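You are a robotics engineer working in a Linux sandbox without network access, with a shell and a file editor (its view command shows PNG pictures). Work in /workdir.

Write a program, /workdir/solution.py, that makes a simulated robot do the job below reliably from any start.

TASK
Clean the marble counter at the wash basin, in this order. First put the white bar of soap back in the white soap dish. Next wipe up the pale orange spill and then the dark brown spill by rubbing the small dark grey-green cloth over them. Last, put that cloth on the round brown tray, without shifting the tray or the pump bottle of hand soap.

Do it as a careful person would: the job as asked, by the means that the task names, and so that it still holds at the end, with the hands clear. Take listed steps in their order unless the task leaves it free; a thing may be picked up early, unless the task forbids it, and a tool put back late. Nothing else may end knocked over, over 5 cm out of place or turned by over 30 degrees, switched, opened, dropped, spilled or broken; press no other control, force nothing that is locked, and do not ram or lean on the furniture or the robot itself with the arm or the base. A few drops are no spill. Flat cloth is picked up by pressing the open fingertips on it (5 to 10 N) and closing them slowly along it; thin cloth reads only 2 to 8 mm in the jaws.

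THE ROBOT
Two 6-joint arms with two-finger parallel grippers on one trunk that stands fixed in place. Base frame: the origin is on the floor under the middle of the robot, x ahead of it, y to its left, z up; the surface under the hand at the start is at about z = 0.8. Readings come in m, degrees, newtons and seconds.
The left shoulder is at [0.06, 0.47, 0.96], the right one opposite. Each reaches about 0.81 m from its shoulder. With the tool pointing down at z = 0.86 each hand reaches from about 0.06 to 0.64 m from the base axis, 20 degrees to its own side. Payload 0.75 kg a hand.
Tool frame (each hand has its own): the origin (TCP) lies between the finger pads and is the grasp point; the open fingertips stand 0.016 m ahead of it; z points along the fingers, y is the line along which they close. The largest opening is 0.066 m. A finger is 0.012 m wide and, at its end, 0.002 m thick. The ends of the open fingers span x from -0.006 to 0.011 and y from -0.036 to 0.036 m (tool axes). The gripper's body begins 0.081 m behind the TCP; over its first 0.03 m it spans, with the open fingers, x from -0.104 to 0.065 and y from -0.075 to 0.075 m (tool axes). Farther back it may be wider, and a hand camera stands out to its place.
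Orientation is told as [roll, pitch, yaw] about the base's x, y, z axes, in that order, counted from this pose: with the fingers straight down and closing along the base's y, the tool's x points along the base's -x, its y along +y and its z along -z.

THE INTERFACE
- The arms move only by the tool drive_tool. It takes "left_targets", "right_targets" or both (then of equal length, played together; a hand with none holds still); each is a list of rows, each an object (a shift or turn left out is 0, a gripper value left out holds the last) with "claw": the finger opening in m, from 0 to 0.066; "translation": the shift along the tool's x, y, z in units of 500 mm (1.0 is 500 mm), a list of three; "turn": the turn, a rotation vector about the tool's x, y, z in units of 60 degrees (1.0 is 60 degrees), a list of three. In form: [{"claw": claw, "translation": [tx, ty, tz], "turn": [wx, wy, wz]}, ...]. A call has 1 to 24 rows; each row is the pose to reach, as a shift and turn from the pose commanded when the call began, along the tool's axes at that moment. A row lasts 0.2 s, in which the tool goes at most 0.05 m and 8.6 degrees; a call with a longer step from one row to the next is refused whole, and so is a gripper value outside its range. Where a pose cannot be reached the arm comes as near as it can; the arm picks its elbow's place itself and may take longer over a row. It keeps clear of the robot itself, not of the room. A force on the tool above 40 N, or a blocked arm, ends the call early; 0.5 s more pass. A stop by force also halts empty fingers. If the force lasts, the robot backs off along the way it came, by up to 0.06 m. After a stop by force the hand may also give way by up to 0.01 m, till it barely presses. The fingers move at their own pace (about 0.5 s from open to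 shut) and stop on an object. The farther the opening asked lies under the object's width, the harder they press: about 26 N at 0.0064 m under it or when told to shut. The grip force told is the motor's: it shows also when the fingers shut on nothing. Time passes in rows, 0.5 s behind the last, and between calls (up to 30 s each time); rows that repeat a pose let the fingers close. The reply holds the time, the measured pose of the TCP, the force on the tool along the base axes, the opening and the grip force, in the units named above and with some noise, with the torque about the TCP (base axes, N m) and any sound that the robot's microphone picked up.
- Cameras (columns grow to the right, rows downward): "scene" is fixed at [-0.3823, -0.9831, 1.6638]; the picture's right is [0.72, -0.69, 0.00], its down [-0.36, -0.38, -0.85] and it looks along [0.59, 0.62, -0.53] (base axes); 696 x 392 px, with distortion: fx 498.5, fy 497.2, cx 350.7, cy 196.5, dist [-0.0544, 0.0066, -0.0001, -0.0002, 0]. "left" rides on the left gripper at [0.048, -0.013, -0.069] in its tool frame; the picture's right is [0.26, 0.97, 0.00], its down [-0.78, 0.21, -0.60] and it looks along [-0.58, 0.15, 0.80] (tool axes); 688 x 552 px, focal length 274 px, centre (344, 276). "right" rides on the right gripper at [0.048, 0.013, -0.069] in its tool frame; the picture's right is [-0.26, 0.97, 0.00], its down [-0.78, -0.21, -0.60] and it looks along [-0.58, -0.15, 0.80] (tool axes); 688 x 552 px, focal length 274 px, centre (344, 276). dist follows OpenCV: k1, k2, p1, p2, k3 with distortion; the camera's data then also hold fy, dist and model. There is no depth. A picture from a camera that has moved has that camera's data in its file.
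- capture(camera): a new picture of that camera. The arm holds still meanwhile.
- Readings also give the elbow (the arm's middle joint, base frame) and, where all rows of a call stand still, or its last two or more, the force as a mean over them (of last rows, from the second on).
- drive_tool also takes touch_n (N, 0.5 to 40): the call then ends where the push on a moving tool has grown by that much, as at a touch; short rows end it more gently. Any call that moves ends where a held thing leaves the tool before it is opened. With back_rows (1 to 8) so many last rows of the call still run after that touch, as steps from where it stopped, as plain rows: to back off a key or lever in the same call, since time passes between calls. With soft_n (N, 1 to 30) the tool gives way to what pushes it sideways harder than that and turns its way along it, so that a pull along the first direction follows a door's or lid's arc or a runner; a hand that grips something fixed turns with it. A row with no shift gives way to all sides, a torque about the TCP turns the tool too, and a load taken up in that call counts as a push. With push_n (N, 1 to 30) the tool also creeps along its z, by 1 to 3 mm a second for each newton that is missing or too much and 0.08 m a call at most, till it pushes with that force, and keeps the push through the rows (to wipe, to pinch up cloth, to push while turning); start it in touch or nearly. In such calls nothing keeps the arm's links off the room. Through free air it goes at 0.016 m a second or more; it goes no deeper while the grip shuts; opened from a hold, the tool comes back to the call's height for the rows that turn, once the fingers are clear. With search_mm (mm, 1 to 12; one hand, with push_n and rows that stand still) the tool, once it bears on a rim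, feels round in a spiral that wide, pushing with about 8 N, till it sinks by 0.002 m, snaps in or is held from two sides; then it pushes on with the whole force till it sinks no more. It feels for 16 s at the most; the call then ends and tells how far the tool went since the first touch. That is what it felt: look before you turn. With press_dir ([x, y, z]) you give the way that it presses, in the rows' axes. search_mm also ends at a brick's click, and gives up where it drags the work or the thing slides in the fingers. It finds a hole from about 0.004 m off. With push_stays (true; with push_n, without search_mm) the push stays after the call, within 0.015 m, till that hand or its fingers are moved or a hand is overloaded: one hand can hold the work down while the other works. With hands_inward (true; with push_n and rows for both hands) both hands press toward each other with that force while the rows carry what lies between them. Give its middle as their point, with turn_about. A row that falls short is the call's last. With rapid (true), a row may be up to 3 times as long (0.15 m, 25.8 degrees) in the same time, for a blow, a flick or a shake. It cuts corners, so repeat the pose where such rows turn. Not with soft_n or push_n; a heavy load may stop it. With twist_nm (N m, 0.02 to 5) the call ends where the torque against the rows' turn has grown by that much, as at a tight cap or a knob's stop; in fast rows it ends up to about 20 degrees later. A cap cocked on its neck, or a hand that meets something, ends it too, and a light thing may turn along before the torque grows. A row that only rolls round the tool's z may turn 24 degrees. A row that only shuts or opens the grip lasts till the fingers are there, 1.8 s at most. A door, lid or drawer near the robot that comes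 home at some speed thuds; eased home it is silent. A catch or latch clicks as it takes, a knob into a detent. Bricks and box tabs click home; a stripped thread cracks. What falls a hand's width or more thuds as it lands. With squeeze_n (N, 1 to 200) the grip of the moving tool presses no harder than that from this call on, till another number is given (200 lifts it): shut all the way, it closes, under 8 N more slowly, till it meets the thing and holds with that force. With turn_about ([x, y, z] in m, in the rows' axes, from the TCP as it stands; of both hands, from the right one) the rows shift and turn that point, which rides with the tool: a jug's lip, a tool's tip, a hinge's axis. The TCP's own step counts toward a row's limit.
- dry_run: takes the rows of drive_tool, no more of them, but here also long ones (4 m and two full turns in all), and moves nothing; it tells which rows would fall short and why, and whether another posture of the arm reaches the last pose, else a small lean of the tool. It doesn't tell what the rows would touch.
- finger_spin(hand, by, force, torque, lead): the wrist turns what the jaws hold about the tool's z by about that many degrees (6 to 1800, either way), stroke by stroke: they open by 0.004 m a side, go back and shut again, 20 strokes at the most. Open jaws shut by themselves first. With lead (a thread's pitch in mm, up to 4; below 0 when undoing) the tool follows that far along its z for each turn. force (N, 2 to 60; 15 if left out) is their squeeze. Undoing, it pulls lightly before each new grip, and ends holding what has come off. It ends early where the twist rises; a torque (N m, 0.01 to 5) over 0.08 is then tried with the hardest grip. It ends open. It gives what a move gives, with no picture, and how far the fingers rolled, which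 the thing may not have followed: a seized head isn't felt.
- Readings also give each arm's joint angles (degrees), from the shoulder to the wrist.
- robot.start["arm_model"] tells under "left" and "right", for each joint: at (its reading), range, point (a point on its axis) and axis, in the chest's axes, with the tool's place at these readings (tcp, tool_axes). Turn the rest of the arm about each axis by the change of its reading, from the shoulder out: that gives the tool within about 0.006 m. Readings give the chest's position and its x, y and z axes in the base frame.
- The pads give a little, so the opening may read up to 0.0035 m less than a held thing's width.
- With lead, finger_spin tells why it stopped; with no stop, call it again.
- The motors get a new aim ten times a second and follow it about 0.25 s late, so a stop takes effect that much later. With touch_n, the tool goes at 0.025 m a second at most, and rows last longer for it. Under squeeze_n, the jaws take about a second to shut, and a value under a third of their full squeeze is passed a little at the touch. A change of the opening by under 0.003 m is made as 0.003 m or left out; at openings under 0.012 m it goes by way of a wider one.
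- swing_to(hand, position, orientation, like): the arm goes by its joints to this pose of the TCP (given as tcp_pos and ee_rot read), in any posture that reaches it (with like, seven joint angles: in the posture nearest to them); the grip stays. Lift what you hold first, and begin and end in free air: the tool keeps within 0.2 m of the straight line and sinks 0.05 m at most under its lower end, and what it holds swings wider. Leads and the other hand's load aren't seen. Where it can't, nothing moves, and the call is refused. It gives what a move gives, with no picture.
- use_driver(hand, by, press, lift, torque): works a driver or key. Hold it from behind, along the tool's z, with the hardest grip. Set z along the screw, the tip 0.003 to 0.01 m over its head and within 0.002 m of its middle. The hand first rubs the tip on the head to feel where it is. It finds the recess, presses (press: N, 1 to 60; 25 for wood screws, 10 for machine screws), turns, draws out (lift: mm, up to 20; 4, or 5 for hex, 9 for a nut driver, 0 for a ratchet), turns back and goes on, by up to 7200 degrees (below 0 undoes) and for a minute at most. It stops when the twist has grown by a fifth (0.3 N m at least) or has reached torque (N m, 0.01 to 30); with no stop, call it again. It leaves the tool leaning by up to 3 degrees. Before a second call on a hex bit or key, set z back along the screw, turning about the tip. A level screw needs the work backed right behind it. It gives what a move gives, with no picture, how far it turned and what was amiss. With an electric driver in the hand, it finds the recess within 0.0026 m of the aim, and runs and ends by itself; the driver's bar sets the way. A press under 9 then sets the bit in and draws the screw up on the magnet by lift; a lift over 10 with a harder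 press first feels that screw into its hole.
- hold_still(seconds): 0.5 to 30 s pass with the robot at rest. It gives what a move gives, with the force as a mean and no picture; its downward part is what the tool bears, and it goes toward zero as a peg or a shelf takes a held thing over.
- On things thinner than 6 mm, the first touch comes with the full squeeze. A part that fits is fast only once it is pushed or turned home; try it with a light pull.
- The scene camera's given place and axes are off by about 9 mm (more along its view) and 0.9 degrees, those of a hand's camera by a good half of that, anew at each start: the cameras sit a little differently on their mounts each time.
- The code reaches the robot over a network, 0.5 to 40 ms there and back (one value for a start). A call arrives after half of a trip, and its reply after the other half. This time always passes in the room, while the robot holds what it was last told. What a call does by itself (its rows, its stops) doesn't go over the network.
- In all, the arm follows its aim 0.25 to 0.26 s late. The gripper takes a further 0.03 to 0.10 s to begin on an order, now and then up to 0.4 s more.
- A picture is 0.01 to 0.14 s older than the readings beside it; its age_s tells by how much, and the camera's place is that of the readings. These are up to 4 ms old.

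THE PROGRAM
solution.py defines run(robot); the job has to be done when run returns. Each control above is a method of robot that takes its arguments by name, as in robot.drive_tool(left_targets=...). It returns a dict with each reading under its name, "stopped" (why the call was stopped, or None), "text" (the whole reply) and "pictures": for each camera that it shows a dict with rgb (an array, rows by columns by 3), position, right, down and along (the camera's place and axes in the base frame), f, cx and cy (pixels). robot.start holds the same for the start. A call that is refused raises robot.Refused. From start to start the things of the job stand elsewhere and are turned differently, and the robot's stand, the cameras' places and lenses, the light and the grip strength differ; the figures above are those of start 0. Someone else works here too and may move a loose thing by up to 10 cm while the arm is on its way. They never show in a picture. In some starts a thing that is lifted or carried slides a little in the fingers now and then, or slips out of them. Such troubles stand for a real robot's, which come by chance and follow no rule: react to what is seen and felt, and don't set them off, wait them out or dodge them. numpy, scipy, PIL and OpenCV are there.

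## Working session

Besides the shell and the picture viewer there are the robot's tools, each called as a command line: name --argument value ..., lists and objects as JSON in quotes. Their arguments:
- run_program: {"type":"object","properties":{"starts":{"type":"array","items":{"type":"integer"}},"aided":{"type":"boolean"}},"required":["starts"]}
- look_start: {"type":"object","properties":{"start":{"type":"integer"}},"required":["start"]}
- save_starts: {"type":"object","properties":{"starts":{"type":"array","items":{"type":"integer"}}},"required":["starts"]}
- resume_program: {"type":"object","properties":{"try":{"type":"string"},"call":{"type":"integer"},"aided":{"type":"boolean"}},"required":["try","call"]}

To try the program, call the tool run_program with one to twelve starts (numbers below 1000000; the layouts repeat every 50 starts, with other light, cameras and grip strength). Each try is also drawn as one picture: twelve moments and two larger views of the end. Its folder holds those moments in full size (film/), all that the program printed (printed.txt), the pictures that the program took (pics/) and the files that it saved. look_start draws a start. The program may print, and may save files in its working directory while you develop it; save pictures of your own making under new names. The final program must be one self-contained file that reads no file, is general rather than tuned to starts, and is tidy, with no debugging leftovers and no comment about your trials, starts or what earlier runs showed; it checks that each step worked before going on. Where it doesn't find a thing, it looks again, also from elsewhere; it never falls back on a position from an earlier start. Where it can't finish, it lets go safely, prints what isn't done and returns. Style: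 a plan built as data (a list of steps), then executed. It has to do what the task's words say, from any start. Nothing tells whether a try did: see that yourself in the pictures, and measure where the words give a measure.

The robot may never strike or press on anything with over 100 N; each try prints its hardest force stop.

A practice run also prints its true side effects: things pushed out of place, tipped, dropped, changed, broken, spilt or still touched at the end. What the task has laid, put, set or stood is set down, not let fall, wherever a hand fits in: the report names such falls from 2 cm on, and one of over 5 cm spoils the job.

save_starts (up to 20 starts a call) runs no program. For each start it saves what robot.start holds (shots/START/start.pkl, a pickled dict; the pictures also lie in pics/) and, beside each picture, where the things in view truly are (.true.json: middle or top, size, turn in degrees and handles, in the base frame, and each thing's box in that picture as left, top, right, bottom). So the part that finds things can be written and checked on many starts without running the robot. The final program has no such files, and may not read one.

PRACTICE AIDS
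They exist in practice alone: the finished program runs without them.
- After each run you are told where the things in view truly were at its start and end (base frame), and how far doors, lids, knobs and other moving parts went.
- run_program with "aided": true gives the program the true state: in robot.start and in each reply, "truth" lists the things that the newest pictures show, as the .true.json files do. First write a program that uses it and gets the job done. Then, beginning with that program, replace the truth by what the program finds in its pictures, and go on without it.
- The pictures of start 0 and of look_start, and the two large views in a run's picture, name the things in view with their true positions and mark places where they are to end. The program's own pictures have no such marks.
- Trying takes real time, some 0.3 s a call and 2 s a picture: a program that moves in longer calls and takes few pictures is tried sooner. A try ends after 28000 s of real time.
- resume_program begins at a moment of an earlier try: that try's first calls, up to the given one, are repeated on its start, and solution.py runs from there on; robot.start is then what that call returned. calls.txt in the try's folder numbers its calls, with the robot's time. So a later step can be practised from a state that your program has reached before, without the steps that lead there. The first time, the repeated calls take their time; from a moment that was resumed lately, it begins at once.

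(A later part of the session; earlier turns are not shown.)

```bash
cd /workdir; wc -l dev/main.py; sed -n 1,420p dev/main.py
```

```text
1078 dev/main.py
"""Clean the counter at the wash basin.

The right hand puts the soap in its dish. The left hand pinches up the cloth, rubs out the orange
and then the brown spill, and lays the cloth on the tray, while the right hand's camera checks
the work. Everything is found in the hand cameras' pictures, by its colour against the marble and
by its size. Lengths are in metres, angles in degrees, places in the base frame.

A pose is [x, y, z, lean about x, lean about y, yaw]; all angles zero is straight down.
"""
from collections import namedtuple
from functools import partial
from itertools import combinations, product

import cv2
import numpy as np
from numpy.linalg import norm
from scipy import ndimage
from scipy.optimize import least_squares
from scipy.spatial.transform import Rotation

UP = np.array([0.0, 0.0, 1.0])
DOWN = np.diag([-1.0, 1.0, -1.0])   # the tool's axes when it points straight down
OPEN = 0.066                        # widest opening
TIP = 0.016                         # from the TCP to the fingertips
TIP_CORNERS = np.array([[0.0095, -0.0335, TIP], [0.0095, 0.0335, TIP]])
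STRETCH = 0.945                     # of the arm's length; a straighter arm misreads forces
# How far a hand usually is from its readings: turn about the tool's axes, tilt round and
# across the arm's direction, height.
HAND_ERROR = np.array([1.2, 1.2, 3, 4, 2, 0.003])
MOST_LAG = np.array([0.012, 0.012, 0.006, 3, 3, 3])   # of the soft joints, that is made up for
# The hand as boxes in the tool's axes: fingers, rail, camera brackets, wrist.
HAND_BOXES = [((-0.02, -0.04, -0.06), (0.02, 0.04, TIP)), ((-0.035, -0.078, -0.14), (0.035, 0.078, -0.06)),
              ((-0.125, -0.028, -0.15), (0.07, 0.028, -0.07)), ((-0.04, -0.04, -0.23), (0.04, 0.04, -0.14))]
HAND_BODY = np.array([point for box in HAND_BOXES for point in product(*np.linspace(*box, 5).T)])

COUNTER = 0.80
HIGH = 1.09                         # a TCP at this height clears all that stands on the counter
CARRY = 0.90                        # height of the TCP with something in the hand
DISH_FLOOR = 0.010
BOTTLE_RADIUS, BOTTLE_HEIGHT, NOZZLE_LENGTH = 0.033, 0.19, 0.055
TRAY_FLOOR_RADIUS = 0.12
CLOTH_MIDDLE = 0.012                # height of the lying cloth's middle
HANG = {"soap": 0.024, "cloth": 0.05}   # how far a held thing reaches under the TCP
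PINCH_FORCE, WIPE_FORCE = 8, 5
LANE = 0.025                        # distance between the strokes of a wipe

# Where a hand looks from when it searches: distance from its shoulder, bearing toward the
# robot's middle, lean.
LOOKOUTS = [(0.32, 0, -15), (0.42, 0, -5), (0.35, 35, 0), (0.46, 25, 5), (0.46, 52, 5),
            (0.38, -25, -10), (0.50, 0, 20), (0.30, 55, -5), (0.50, -20, 15)]

# How the dish is looked at past the held soap: the TCP's height, and the dish's place in the
# tool's x and y, on either side of the hand.
DISH_SIGHTS = [(CARRY, (0.03, -0.125), (-0.04, 0.095)), (CARRY + 0.08, (0.02, -0.17), (-0.025, 0.145))]


class Setback(Exception):
    """An attempt at a step has failed; the step may be tried again."""


# ---------------------------------------------------------------------------------- geometry

def heading(angle):
    return np.array([np.cos(np.radians(angle)), np.sin(np.radians(angle))])


def angle_of(vector):
    return np.degrees(np.arctan2(vector[1], vector[0]))


def nearest_turn(angle, wish, period=180):
    """The angle, give or take whole periods, that is nearest to the wish."""
    return wish + (angle - wish + period / 2) % period - period / 2


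def turn(vector):
    return Rotation.from_rotvec(vector, degrees=True).as_matrix()


def axes_of(pose):
    return turn([pose[3], pose[4], 0]) @ turn([0, 0, pose[5]]) @ DOWN


def pose_of(position, axes):
    hinge = np.cross(-UP, axes[:, 2])
    lean = hinge / max(norm(hinge), 1e-9) * np.degrees(np.arctan2(norm(hinge), -axes[2, 2]))
    return np.r_[position, lean[:2], angle_of((turn(-lean) @ axes @ DOWN)[:, 0])]


def shifted(pose, shift):
    return pose + np.r_[shift, 0, 0, 0]


def rounded_ring(half_length, half_width, radius, z, inset=0.0):
    """Points round a level rectangle with rounded corners."""
    angles = np.concatenate([np.linspace(a, a + 90, 10) for a in (0, 90, 180, 270)])
    corners = np.repeat([[1, 1], [-1, 1], [-1, -1], [1, -1]], 10, axis=0)
    ring = corners * [half_length - radius, half_width - radius] + (radius - inset) * heading(angles).T
    return np.c_[ring, np.full(len(ring), z)]


def outside_hull(hull_points, points):
    """How far each point lies outside the convex hull; negative inside."""
    hull = hull_points[cv2.convexHull(hull_points.astype(np.float32), returnPoints=False)[:, 0]]
    edges = np.roll(hull, -1, axis=0) - hull
    lengths = norm(edges, axis=1)
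    real = lengths > 0.01 * lengths.mean()
    normals = edges[real, ::-1] * [1, -1] / lengths[real, None]
    return (points @ normals.T - (normals * hull[real]).sum(1)).max(-1)


def disc(radius):
    return cv2.getStructuringElement(cv2.MORPH_ELLIPSE, (2 * radius + 1,) * 2)


def grown(mask, radius):
    return cv2.dilate(mask.astype(np.uint8), disc(radius)) > 0


def without_specks(mask, radius):
    return cv2.morphologyEx(mask.astype(np.uint8), cv2.MORPH_OPEN, disc(radius)) > 0


def blobs(mask, least):
    """The connected parts of a mask with at least so many cells, largest first."""
    count, labels, stats, _ = cv2.connectedComponentsWithStats(mask.astype(np.uint8))
    areas = stats[:, cv2.CC_STAT_AREA]
    return [labels == i for i in sorted(range(1, count), key=lambda i: -areas[i]) if areas[i] >= least]


def grid(middle, half, cell):
    """Places (x, y) on a square grid."""
    steps = np.arange(-half, half + cell / 2, cell)
    return np.stack(np.meshgrid(middle[0] + steps, middle[1] + steps, indexing="ij"), axis=-1)


def at_height(places, z):
    places = np.asarray(places)[..., :2]
    return np.concatenate([places, np.full(places.shape[:-1] + (1,), z)], axis=-1)


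# A rigid thing: points of its hull round its origin, that origin's height over the counter, its
# colour, and the share of its outline that has to be seen.
Solid = namedtuple("Solid", "name hull height colour needed")
# What a picture showed of a thing; `cells` are the places that a flat thing covers.
Seen = namedtuple("Seen", "at yaw cells", defaults=(0.0, None))

SOAP = Solid("soap", np.vstack([rounded_ring(0.0439, 0.0277, 0.0225, side * z, inset)
                                for z, inset in ((0.002, 0), (0.007, 0.0006), (0.011, 0.0024),
                                                 (0.014, 0.005), (0.015, 0.008))
                                for side in (-1, 1)]), 0.015, "white", 0.7)
DISH = Solid("dish", np.vstack([rounded_ring(0.0625, 0.045, 0.026, 0),
                                rounded_ring(0.0625, 0.045, 0.026, -0.023, 0.014)]), 0.024, "white", 0.7)
TRAY = Solid("tray", np.vstack([rounded_ring(0.139, 0.139, 0.139, 0),
                                rounded_ring(0.139, 0.139, 0.139, -0.023, 0.012)]), 0.024, "dark", 0.45)
ORANGE, BROWN = "pale orange spill", "dark brown spill"


# ------------------------------------------------------------------------------------ cameras

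class Camera:
    """A hand's camera. It learns its place on the hand from the fingertips in its pictures, and
    the hand's true turn and height from things that it has seen from several poses."""

    def __init__(self, data, pose, shoulder):
        self.shoulder = shoulder
        tool = axes_of(pose)
        self.given_place = tool.T @ (data["position"] - pose[:3])
        self.place = self.given_place
        self.axes = Rotation.from_matrix(
            tool.T @ np.column_stack([data["right"], data["down"], data["along"]])).as_matrix()
        self.focal = np.array([data["f"], data.get("fy", data["f"])])
        self.centre = np.array([data["cx"], data["cy"]]) - 0.5
        self.marble = None
        self.brightest = -np.inf
        self.fingers = np.zeros(data["rgb"].shape[:2], bool)
        self.sightings = []
        self.error = np.zeros(6)

    def tones(self, data):
        """Redness, blueness and lightness of each pixel, as logarithms, relative to the marble."""
        rgb = data["rgb"]
        if "dist" in data:
            lens = np.vstack([np.c_[np.diag(self.focal), self.centre], UP])
            rgb = cv2.undistort(rgb, lens, np.asarray(data["dist"], float))
        red, green, blue = cv2.split(np.log(cv2.GaussianBlur(rgb.astype(np.float32), (0, 0), 0.9) + 4))
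        tones = np.dstack([red - green, blue - green, green])
        sample = tones[::4, ::4].reshape(-1, 3)
        sample = sample[sample[:, 2] > np.percentile(sample[:, 2], 55)]
        if self.marble is None:
            upper = tones[:len(tones) // 2:4, ::4].reshape(-1, 3)
            self.marble = np.median(upper[upper[:, 2] > np.percentile(upper[:, 2], 55)], axis=0)
        alike = sample[norm(sample[:, :2] - self.marble[:2], axis=1) < 0.07]
        return tones - (np.median(alike, axis=0) if len(alike) > 200 else self.marble), rgb

    def pixels(self, local):
        return local[..., :2] / np.maximum(local[..., 2:], 1e-3) * self.focal + self.centre

    def learn_fingers(self, light):
        """What stays dark in all pictures of the open hand is finger; its corners fix the camera."""
        self.brightest = np.maximum(self.brightest, light)
        dark = self.brightest < -0.6
        expected = self.pixels((TIP_CORNERS - self.given_place) @ self.axes).astype(int)
        low = without_specks(dark, 2) & (np.arange(len(dark)) > expected[:, 1].min() - 40)[:, None]
        self.fingers = grown(sum((part for part in blobs(low, 5000) if part[-1].any()), 0 * low), 3)
        corners = []
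        for corner, (column, row) in zip(TIP_CORNERS, expected):
            window = np.zeros_like(dark)
            window[max(row - 55, 0):row + 55, max(column - 55, 0):column + 55] = True
            parts = blobs(dark & window, 100)
            if not parts:
                return
            points = np.argwhere(parts[0])[:, ::-1]
            inward = 0.8 if corner[1] * self.given_place[1] > 0 else 0.3
            ahead = points @ [-np.sign(corner[1]) * inward, -np.sqrt(1 - inward ** 2)]
            corners.append(points[ahead > ahead.max() - 0.8].mean(0))
        fit = least_squares(lambda place: (self.pixels((TIP_CORNERS - place) @ self.axes) - corners).ravel(),
                            self.given_place, x_scale=1e-3)
        if np.abs(fit.fun).max() < 2 and norm(fit.x - self.given_place) < 0.025:
            self.place = fit.x

    def tilt(self, pose, error):
        bearing = angle_of(pose[:2] - self.shoulder[:2])
        return turn([*error[3] * heading(bearing) + error[4] * heading(bearing + 90), 0])

    def tool(self, pose, error=None):
        """The true place and axes of the tool that reads this pose."""
        error = self.error if error is None else error
        return pose[:3] + error[5] * UP, self.tilt(pose, error) @ axes_of(pose) @ turn(error[:3])

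    def reading(self, pose):
        """The pose that the tool reads when it truly stands at this one."""
        wanted = pose_of(pose[:3] - self.error[5] * UP,
                         self.tilt(pose, self.error).T @ axes_of(pose) @ turn(self.error[:3]).T)
        return np.r_[wanted[:5], nearest_turn(wanted[5], pose[5], 360)]

    def frame(self, pose, error=None):
        position, axes = self.tool(pose, error)
        return position + axes @ self.place, axes @ self.axes

    def landing(self, pose, rays, z, error=None):
        """Where rays, given in the camera's axes, meet the level z."""
        origin, axes = self.frame(pose, error)
        rays = rays @ axes.T
        return origin + rays * (z - origin[2]) / np.minimum(rays[..., 2:], -1e-3)

    def learn_error(self):
        """Choose the hand's error so that sightings of one thing agree. Pairs that disagree
        widely count little, as the thing may have been moved in between."""
        sightings = self.sightings[-24:]
        pairs = np.array([(i, j) for i, j in combinations(range(len(sightings)), 2)
                          if sightings[i].name == sightings[j].name])
        if not len(pairs):
            return
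        blur = np.array([s.blur for s in sightings])
        allowed = np.hypot(*blur[pairs.T])[:, None]

        def misfit(scaled, tolerance):
            places = np.array([self.landing(s.pose, s.ray, s.z, scaled * HAND_ERROR)[:2] for s in sightings])
            gaps = (places[pairs[:, 0]] - places[pairs[:, 1]]) / allowed
            return np.r_[(gaps / np.sqrt(1 + (gaps ** 2).sum(1, keepdims=True) / tolerance ** 2)).ravel(), scaled]

        scaled = self.error / HAND_ERROR
        for tolerance in (6, 3):
            scaled = least_squares(misfit, scaled, args=(tolerance,), max_nfev=12).x
        self.error = scaled * HAND_ERROR


Sighting = namedtuple("Sighting", "name pose ray z blur")


class Picture:
    """One picture of a hand's camera, sorted into colours."""

    def __init__(self, camera, data, pose, hand_open):
        self.camera, self.pose = camera, pose
        tones, rgb = camera.tones(data)
        red, blue, light = self.red, self.blue, self.light = np.moveaxis(tones, 2, 0)
        if hand_open:
            camera.learn_fingers(light)
        self.hidden = camera.fingers.copy() if hand_open else grown(light < -1.0, 3)
        self.hidden[[0, 1, -2, -1]] = self.hidden[:, [0, 1, -2, -1]] = True
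        self.glare = grown((rgb.min(2) > 235) & (light > 0.2), 6)
        self.marble = (np.abs(red) < 0.07) & (np.abs(blue) < 0.08) & (light > -0.42)
        self.white = without_specks((blue > 0.125) & (np.abs(red) < 0.2) & (light > -0.9), 2)
        self.mint = without_specks((red < -0.25) & (blue > -0.02) & (blue < 0.3) & (light > -0.25), 2)
        self.dark = (light < -0.8) | ((light < -0.2) & (np.hypot(red, blue) > 0.12))

    def project(self, points):
        origin, axes = self.camera.frame(self.pose)
        return self.camera.pixels((points - origin) @ axes)

    def landing(self, pixels, z):
        rays = at_height((pixels - self.camera.centre) / self.camera.focal, 1.0)
        return self.camera.landing(self.pose, rays, z)

    def from_above(self, image, places, z):
        """The image's values at places on the level z; 0 where they are out of view."""
        pixels = np.clip(self.project(at_height(places, z)), -10, 5000).astype(np.float32)
        return cv2.remap(image.astype(np.float32), pixels[..., 0], pixels[..., 1], cv2.INTER_LINEAR)

    def covers(self, mask, places, z):
        return self.from_above(mask, places, z) > 0.5

    def silhouette(self, points):
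        mask = np.zeros(self.hidden.shape, np.uint8)
        cv2.fillConvexPoly(mask, cv2.convexHull(np.clip(self.project(points), -3000, 3000).astype(np.int32)), 1)
        return mask > 0

    def hide(self, points):
        """Leave out what stands in the way: the hull of these points, if it is before the camera."""
        origin, axes = self.camera.frame(self.pose)
        points = points[(points - origin) @ axes[:, 2] > 0.02]
        if len(points) > 2:
            self.hidden |= self.silhouette(points)

    def surroundings(self, cell):
        """The places that the camera looks down on steeply enough."""
        origin, axes = self.camera.frame(self.pose)
        height = origin[2] - COUNTER
        return grid(origin[:2] + 0.4 * height * axes[:2, 2], 0.12 + 1.1 * height, cell)

    def landmark(self, name, point, blur):
        """Learn from a sighting, and return the point as it lies by what was learnt."""
        origin, axes = self.camera.frame(self.pose)
        ray = (point - origin) @ axes
        blur += 0.006 * norm(ray) ** 2 / (origin[2] - point[2])
        self.camera.sightings.append(Sighting(name, self.pose, ray, point[2], blur))
        self.camera.learn_error()
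        return self.camera.landing(self.pose, ray, point[2])


# ------------------------------------------------------------------------------ finding things

def fit_outline(picture, solid, at, axes, spread):
    """Shift and turn a solid, by about `spread` along and round its axes, till its silhouette
    lies on the edges of its colour. Returns its place, its axes and the share of the
    silhouette's length that is matched."""
    contours, _ = cv2.findContours((getattr(picture, solid.colour) & ~picture.hidden).astype(np.uint8),
                                   cv2.RETR_EXTERNAL, cv2.CHAIN_APPROX_NONE)
    edges = np.vstack([c[:, 0] for c in contours] + [np.zeros((0, 2), int)])
    edges = edges[~grown(picture.hidden, 2)[edges[:, 1], edges[:, 0]]]
    pixel = norm(at - picture.camera.frame(picture.pose)[0]) / picture.camera.focal[0]

    def placed(scaled):
        change = scaled * spread
        return at + axes @ change[:3], axes @ turn(change[3:])

    def outline(scaled):
        origin, turned = placed(scaled)
        return picture.project(origin + solid.hull @ turned.T)

    scaled = np.zeros(6)
    for gate in (0.010, 0.004):
        near = edges[np.abs(outside_hull(outline(scaled), edges)) < gate / pixel + 2]
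        if len(near) < 30:
            return at, axes, 0.0
        near = near[::1 + len(near) // 120]
        scaled = least_squares(lambda s: np.r_[outside_hull(outline(s), near) + 0.5, s], scaled,
                               loss="cauchy", f_scale=1 + 0.2 * gate / pixel, max_nfev=15).x
    matched = np.abs(outside_hull(outline(scaled), edges) + 0.5) < 1.2 + 0.0007 / pixel
    length = cv2.arcLength(cv2.convexHull(outline(scaled).astype(np.float32)), True)
    return *placed(scaled), matched.sum() / (0.9 * length)


def match_plan(evidence, cell, solid, inner, outer):
    """For each place in a view from above, the most by which the evidence in a band inside the
    solid's ground plan exceeds that in a band round it, and the yaw that gives it."""
    half_length, half_width = solid.hull[:, :2].max(0)
    patch = grid((0, 0), cell * round((half_length + 0.035) / cell), cell)
    score, yaws = np.full(evidence.shape, -2.0), np.zeros(evidence.shape)
    for yaw in range(0, 180, 6) if half_length > half_width else [0]:
        gap = outside_hull((solid.hull @ turn([0, 0, yaw]).T)[:, :2], patch)
        inside, ring = ((gap > low) & (gap < high) for low, high in (inner, outer))
        match = cv2.filter2D(evidence, -1, inside / inside.sum() - ring / ring.sum(), borderType=cv2.BORDER_CONSTANT)
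        yaws[match > score] = yaw
        score = np.maximum(score, match)
    return score, yaws


def likely_places(picture, solid):
    """The few places where the solid's colour has most nearly its shape."""
    z, half_length = COUNTER + solid.height, solid.hull[:, 0].max()
    cell = max(0.003, half_length / 25)
    places = picture.surroundings(cell)
    evidence = picture.from_above((2.0 * getattr(picture, solid.colour) - 1) * ~picture.hidden, places, z)
    score, yaws = match_plan(evidence, cell, solid, (-1, -0.003), (0.007, 0.018))
    for _ in range(3):
        best = np.unravel_index(score.argmax(), score.shape)
        if score[best] > 0.9:
            yield Seen(at_height(places[best], z), yaws[best])
        score[norm(places - places[best], axis=-1) < half_length] = -2


def fit_solid(picture, solid, guess, needed):
    """The solid near a guess, if it has the right size and stands free on the marble."""
    z = COUNTER + solid.height
    at, axes, matched = fit_outline(picture, solid, guess.at, turn([0, 0, guess.yaw]),
                                    np.array([0.03, 0.03, 0.008 if needed > 0.4 else 0.001, 1, 1, 15]))
    view = picture.camera.frame(picture.pose)[0] - at_height(at, z)
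    if matched < needed or abs(at[2] - z) > 0.005 + 0.12 * view[2] or norm(view[:2]) > 1.3 * view[2]:
        return None
    shape = picture.silhouette(at + solid.hull @ axes.T)
    ring = grown(shape, 9) & ~grown(shape, 4) & ~picture.hidden
    if (picture.marble | picture.glare)[ring].sum() <= 0.6 * ring.sum():
        return None
    at = picture.landing(picture.project(at), z)
    return Seen(picture.landmark(solid.name, at, 0.001 / min(matched, 1) ** 2), angle_of(axes[:, 0]))


def find_solid(picture, solid, expected=None):
    """Find a solid; where it is expected, less of it has to be in view."""
    for guess in likely_places(picture, solid):
        seen = fit_solid(picture, solid, guess, solid.needed)
        if seen:
            return seen
    return expected and fit_solid(picture, solid, expected, 0.3)


def soap_on_dish(picture, dish):
```

```bash
cd /workdir; sed -n 420,760p dev/main.py
```

```text
def soap_on_dish(picture, dish):
    """The soap in or on the dish, where white lies on white, by the shade round its bright face."""
    cell, z = 0.002, COUNTER + DISH_FLOOR + SOAP.height
    places = grid(dish.at, 0.14, cell)
    light = picture.from_above(np.clip(picture.light, -0.6, 0.35) * ~picture.hidden, places, z + 0.005)
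    score, yaws = match_plan(light, cell, SOAP, (-0.008, -0.002), (0.002, 0.007))
    white = picture.from_above(picture.white, places, z)
    score[(cv2.blur(white, (19, 19)) < 0.9) | (norm(places - dish.at[:2], axis=-1) > 0.09)] = 0
    best = np.unravel_index(score.argmax(), score.shape)
    return Seen(at_height(places[best], z), yaws[best]) if score[best] > 0.42 else None


def find_bottle(picture):
    """The pump bottle, by the round part of its mint green head."""
    for head in blobs(picture.mint, 100):
        depth = ndimage.distance_transform_edt(head)
        at = picture.landing(np.argwhere(depth > 0.8 * depth.max()).mean(0)[::-1], COUNTER + BOTTLE_HEIGHT)
        origin, axes = picture.camera.frame(picture.pose)
        radius = depth.max() * ((at - origin) @ axes[:, 2]) / picture.camera.focal[0]
        if 0.008 < radius < 0.035 and norm(at[:2] - origin[:2]) < 1.8 * (origin[2] - at[2]):
            return Seen(at)
    return None


def bottle_hull(bottle):
    radius = BOTTLE_RADIUS + 0.01
    return np.vstack([rounded_ring(radius, radius, radius, z) + at_height(bottle.at, COUNTER)
                      for z in np.linspace(0, BOTTLE_HEIGHT, 5)])


def room_for_hand(pose, bottle):
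    """How far the gripper's body stays from the pump bottle."""
    body = pose[:3] + HAND_BODY @ axes_of(pose).T - at_height(bottle.at, COUNTER)
    radius = np.where(body[:, 2] > BOTTLE_HEIGHT - 0.04, NOZZLE_LENGTH, BOTTLE_RADIUS)
    return np.maximum(norm(body[:, :2], axis=1) - radius, body[:, 2] - BOTTLE_HEIGHT - 0.015).min()


def held_soap(picture):
    """The soap's middle in the tool's axes, and the hull that it then fills."""
    position, tool = picture.camera.tool(picture.pose)
    at, axes, _ = fit_outline(picture, SOAP, position + (HANG["soap"] - SOAP.height) * tool[:, 2], tool,
                              np.array([0.015, 0.002, 0.004, 2, 10, 3]))
    return (at - position) @ tool, at + 1.1 * SOAP.hull @ axes.T


def flat_things(picture, mask, ground, z, least, most):
    """The parts of a mask that lie on the given ground and cover a fitting area, largest first:
    for each its places, the share of its rim that is in view, and its lightness."""
    cell = 0.002
    places = picture.surroundings(cell)
    visible = picture.covers(~picture.hidden, places, z)
    ground = picture.covers(ground, places, z)
    light = picture.from_above(picture.light, places, z)
    for blob in blobs(picture.covers(mask & ~picture.hidden, places, z), least / cell ** 2):
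        blob = ndimage.binary_fill_holes(blob)
        rim, ring = grown(blob, 2) & ~blob, grown(blob, 8) & ~grown(blob, 4) & visible
        if blob.sum() * cell ** 2 < most and ring.any() and ground[ring].mean() > 0.55:
            cut = blob[[0, -1]].any() or blob[:, [0, -1]].any()
            yield places[blob], 0.0 if cut else visible[rim].mean(), np.median(light[blob])


def find_spill(picture, name):
    stained = without_specks((picture.red > 0.11) & (picture.blue < -0.1), 1)
    for cells, in_view, light in flat_things(picture, stained, picture.marble | picture.glare, COUNTER, 8e-4, 0.012):
        _, sides, _ = cv2.minAreaRect(cells.astype(np.float32))
        if in_view > 0.97 and max(sides) < 2 * min(sides) and (light > -0.6) == (name == ORANGE):
            middle = cells.mean(0)
            at = picture.landmark(name, at_height(middle, COUNTER), 0.002)
            return Seen(at, cells=cells - middle + at[:2])
    return None


def stains(picture, spill, others):
    """The places on and round a spill that are still tinted, leaving out the other spills.
    None if they aren't in full view."""
    cell = 0.002
    places = grid(spill.at, 0.09, cell)
    gap, *other_gaps = (outside_hull(each.cells, places) for each in [spill, *others])
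    area = gap < 0.03
    for other_gap in other_gaps:
        area &= other_gap > 0.02
    clear = picture.covers(~picture.hidden & (picture.light > -1.6), places, COUNTER)
    if clear[gap < 0.005].mean() < 0.97:
        return None
    tint = picture.red - picture.blue + 0.12 * picture.light   # shade alone reddens a little
    tint = cv2.GaussianBlur(picture.from_above(tint, places, COUNTER), (0, 0), 0.8)
    tinted = (tint - np.median(tint[clear & (gap > 0.01)]) > 0.11) & area & clear
    return places[without_specks(tinted, 1)]


def grey_green(picture):
    red, blue = (cv2.GaussianBlur(tone, (0, 0), 1.5) for tone in (picture.red, picture.blue))
    green = (red < -0.075) & (red > -0.27) & (blue > -0.04) & (blue < 0.17) & (picture.light < -0.1)
    return without_specks(~without_specks(~without_specks(green, 1), 3), 3)


def cloth_share(picture, place):
    """How much of what is in view round a place is cloth."""
    places = grid(place, 0.022, 0.002)
    visible = picture.covers(~picture.hidden, places, place[2])
    return (picture.covers(grey_green(picture), places, place[2]) & visible).sum() / max(visible.sum(), 1)


def find_cloth(picture):
    green = grey_green(picture)
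    z = COUNTER + CLOTH_MIDDLE
    for cells, in_view, _ in flat_things(picture, green, ~green, z, 0.003, 0.06):
        if in_view > 0.7:
            at = at_height(cells.mean(0), z)
            if in_view > 0.97:
                at = picture.landmark("cloth", at, 0.005)
            return Seen(at, cells=cells - cells.mean(0) + at[:2])
    return None


# --------------------------------------------------------------------------------------- arms

class Arm:
    """One arm with its hand and camera. `aim` is the pose last commanded."""

    def __init__(self, job, side):
        self.job, self.side = job, side
        start = job.robot.start
        model = start["arm_model"][side]
        shoulder, elbow, wrist = np.array(model["point"])[[1, 3, 5]]
        self.shoulder = shoulder + start["chest position"]
        self.span = STRETCH * (norm(elbow - shoulder) + norm(wrist - elbow))
        self.hand_length = norm(model["tcp"] - wrist)
        self.aim = self.pose
        self.load = None
        self.has_pushed = False
        self.camera = Camera(start["pictures"][side], self.pose, self.shoulder)
        self.camera.learn_fingers(self.camera.tones(start["pictures"][side])[0][..., 2])

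    @property
    def pose(self):
        reading = self.job.reading
        axes = Rotation.from_euler("xyz", reading[self.side + "_ee_rot"], degrees=True).as_matrix() @ DOWN
        return pose_of(reading[self.side + "_tcp_pos"], axes)

    @property
    def width(self):
        return self.job.reading[self.side + "_grip_width"]

    def bearing(self, place):
        return angle_of(place[:2] - self.shoulder[:2])

    def lean_for(self, point, least=0, back=0.0):
        """The least lean away from the shoulder with which the hand reaches a point, or stands
        `back` from it along the fingers."""
        leans = np.arange(least, 90)
        out = norm(point[:2] - self.shoulder[:2]) - (self.hand_length + back) * np.sin(np.radians(leans))
        up = point[2] - self.shoulder[2] + (self.hand_length + back) * np.cos(np.radians(leans))
        fitting = leans[np.hypot(out, up) <= self.span]
        return fitting[0] if len(fitting) else 90

    def pose_at(self, point, yaw=None, lean=0, back=0.0):
        """A pose at a point, or `back` from it along the fingers, that leans at least as given."""
        bearing = self.bearing(point)
        lean = self.lean_for(point, lean, back)
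        if lean > 70:
            raise Setback(f"the {self.side} hand doesn't reach {np.round(point, 2)}")
        pose = np.r_[point, lean * heading(bearing - 90), bearing if yaw is None else yaw]
        return shifted(pose, -back * axes_of(pose)[:, 2])

    def view_of(self, place, distance):
        """A pose at the safe height, some way short of a place, that has the place in view."""
        point = at_height(place[:2] - distance * heading(self.bearing(place)), HIGH)
        return self.pose_at(point, self.bearing(place), np.degrees(np.arctan2(distance, HIGH - COUNTER)) - 9)

    def raised(self, pose):
        """The pose at the safe height, drawn back toward the shoulder if the arm is too short."""
        pose = np.r_[pose[:2], max(pose[2], HIGH), pose[3:]]
        wrist = pose[:3] - self.hand_length * axes_of(pose)[:, 2] - self.shoulder
        excess = norm(wrist[:2]) - np.sqrt(self.span ** 2 - wrist[2] ** 2)
        return shifted(pose, np.r_[-max(excess, 0) * heading(angle_of(wrist)), 0])

    def call(self, tool, **arguments):
        """Call a tool that moves this arm. Returns whether it ended at a touch that was asked for."""
        reading = self.job.reading = getattr(self.job.robot, tool)(**arguments)
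        stopped = reading["stopped"]
        if stopped:
            self.aim = self.pose
        if self.load and self.width < 0.001:
            load, self.load = self.load, None
            raise Setback(f"the {load} has left the {self.side} hand")
        if stopped and not ("touch_n" in arguments and "force" in stopped):
            raise Setback(stopped)
        return bool(stopped)

    def play(self, poses, claws=None, **options):
        """Play poses as rows, in as many calls as they need."""
        for first in range(0, len(poses), 24):
            origin, axes = self.aim[:3], axes_of(self.aim)
            part = poses[first:first + 24]
            rows = [{"translation": ((pose[:3] - origin) @ axes / 0.5).tolist(),
                     "turn": (Rotation.from_matrix(axes.T @ axes_of(pose)).as_rotvec(degrees=True) / 60).tolist()}
                    for pose in part]
            for row, claw in zip(rows, [] if claws is None else claws[first:]):
                row["claw"] = float(claw)
            if "push_n" in options:
                options["press_dir"] = (-UP @ axes).tolist()
                self.has_pushed = True
            self.aim = part[-1]
            if self.call("drive_tool", **{self.side + "_targets": rows}, **options):
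                return True
        return False

    def move(self, *waypoints, step=0.035, rest=1, **options):
        """Go straight from waypoint to waypoint, `step` a row at most, then rest for some rows."""
        poses = [self.aim]
        for waypoint in waypoints:
            change = waypoint - poses[-1]
            count = int(np.ceil(max(norm(change[:3]) / step, norm(change[3:]) / 7, 1)))
            poses += list(np.linspace(poses[-1], waypoint, count + 1)[1:])
        return self.play(poses[1:] + [poses[-1]] * rest, **options)

    def aim_for(self, pose):
        """The aim that brings the hand truly to a pose, with its error and the joints' present lag."""
        lag = self.aim - self.pose
        lag[5] = nearest_turn(lag[5], 0, 360)
        return self.camera.reading(pose) + np.clip(lag, -MOST_LAG, MOST_LAG)

    def travel(self, pose):
        """Take the empty hand to a pose; if it is far, over the top of everything."""
        way = []
        if norm(pose[:2] - self.aim[:2]) > 0.12 or abs(pose[5] - self.aim[5]) > 40:
            way = [self.raised(end) for end in (self.aim, pose) if end[2] < HIGH - 0.03]
        self.move(*way, pose, step=0.045)

    def carry(self, pose):
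        """Go to a pose at a low height, swerving round the pump bottle."""
        bottle = self.job.bottle
        way = np.linspace(self.aim, pose, 2 + int(norm(pose[:3] - self.aim[:3]) / 0.05))
        for waypoint in way[1:-1]:
            away = heading(angle_of(waypoint[:2] - bottle.at[:2]))
            while room_for_hand(waypoint, bottle) < 0.025:
                waypoint[:2] += 0.005 * away
        self.move(*way[1:], step=0.03)

    def lower(self, pose, beyond=0.0):
        """Go down to a pose, and `beyond` it until something bears the hand. Joint friction can
        feign a touch, so an early one is tried again more firmly. Returns how far over the pose
        the hand has stopped."""
        aim = shifted(self.aim_for(pose), -beyond * UP)
        for firmness in (6, 9, 12):
            touched = self.move(aim, step=0.005, rest=0, touch_n=firmness)
            excess = self.camera.tool(self.pose)[0][2] - pose[2]
            if touched:
                self.aim = np.r_[aim[:2], self.pose[2], aim[3:]]
            if not touched or excess < 0.003:
                break
        return excess

    def rise(self, z):
        """Go straight up. A push leaves the true aim lower than the one kept here, so after one
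        the hand goes by its readings and the aim is set anew."""
        goal = self.raised(self.aim) if z >= HIGH else self.aim.copy()
        goal[2] = max(z, self.aim[2])
        if not self.has_pushed:
            self.move(goal, step=0.03, rest=0)
            return
        for _ in range(4):
            missing = goal[2] - self.pose[2]
            if missing < 0.025:
                break
            self.move(np.r_[goal[:2], self.aim[2] + missing, goal[3:]], step=0.02, rest=0)
        self.aim, self.has_pushed = goal, False
        self.call("swing_to", hand=self.side, position=goal[:3].tolist(),
                  orientation=Rotation.from_matrix(axes_of(goal) @ DOWN).as_euler("xyz", degrees=True).tolist(),
                  like=self.job.reading[self.side + "_joint angles"])

    def grip(self, claw):
        self.play([self.aim] * 3, [claw] * 3)

    def release(self, claw=OPEN):
        self.load = None
        self.grip(claw)

    def withdraw(self):
        """Set down what the hand holds, open it and take it up to the safe height."""
        if self.load:
            self.lower(np.r_[self.aim[:2], COUNTER + HANG[self.load], self.aim[3:]], beyond=0.005)
        if self.width < OPEN - 0.001:
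            self.release()
        if self.aim[2] < HIGH - 0.001:
            self.rise(HIGH)

    def look(self):
        """A new picture, with the pump bottle noted and left out."""
        data = self.job.robot.capture(camera=self.side)["pictures"][self.side]
        picture = Picture(self.camera, data, self.pose, self.width > OPEN - 0.0015)
        bottle = find_bottle(picture) or self.job.bottle
        if bottle:
            picture.hide(bottle_hull(bottle))
        return picture

    def lookouts(self):
        inward = -np.sign(self.shoulder[1])
        return [self.pose_at(at_height(self.shoulder[:2] + distance * heading(inward * bearing), HIGH), lean=lean)
                for distance, bearing, lean in LOOKOUTS]

    def search(self, name, finder, near=None):
        """Look for a thing from one lookout after another, first from those near a given place."""
        lookouts = self.lookouts()
        if near:
            lookouts.sort(key=lambda pose: norm(pose[:2] - near.at[:2]))
        for pose in lookouts:
            self.travel(pose)
            seen = finder(self.look())
            if seen:
                return seen
        raise Setback(f"the {name} wasn't found")

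    def close_in(self, name, finder, seen, pose_for, distances):
        """Come nearer to a thing by stages, with a new look at each. A stage is repeated if the
        thing has moved."""
        for distance in distances:
            for _ in range(3):
                self.travel(self.aim_for(pose_for(seen, distance)))
                earlier, seen = seen, finder(self.look())
                if not seen:
                    raise Setback(f"the {name} isn't where it was seen")
                if norm(seen.at - earlier.at) < 0.25 * distance:
                    break
            else:
                raise Setback(f"the {name} doesn't stay in one place")
        return seen


# ------------------------------------------------------------------------------------ the work

class Job:
    """The robot and what is known of the things on the counter."""

    def __init__(self, robot):
        self.robot, self.reading = robot, robot.start
        self.bottle = self.tray = self.soap = self.dish = self.cloth = None
        self.spills = {}     # as the left camera saw them
        self.watched = {}    # as the right camera saw them
        self.dirty = {}      # the places that are still to be wiped
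```

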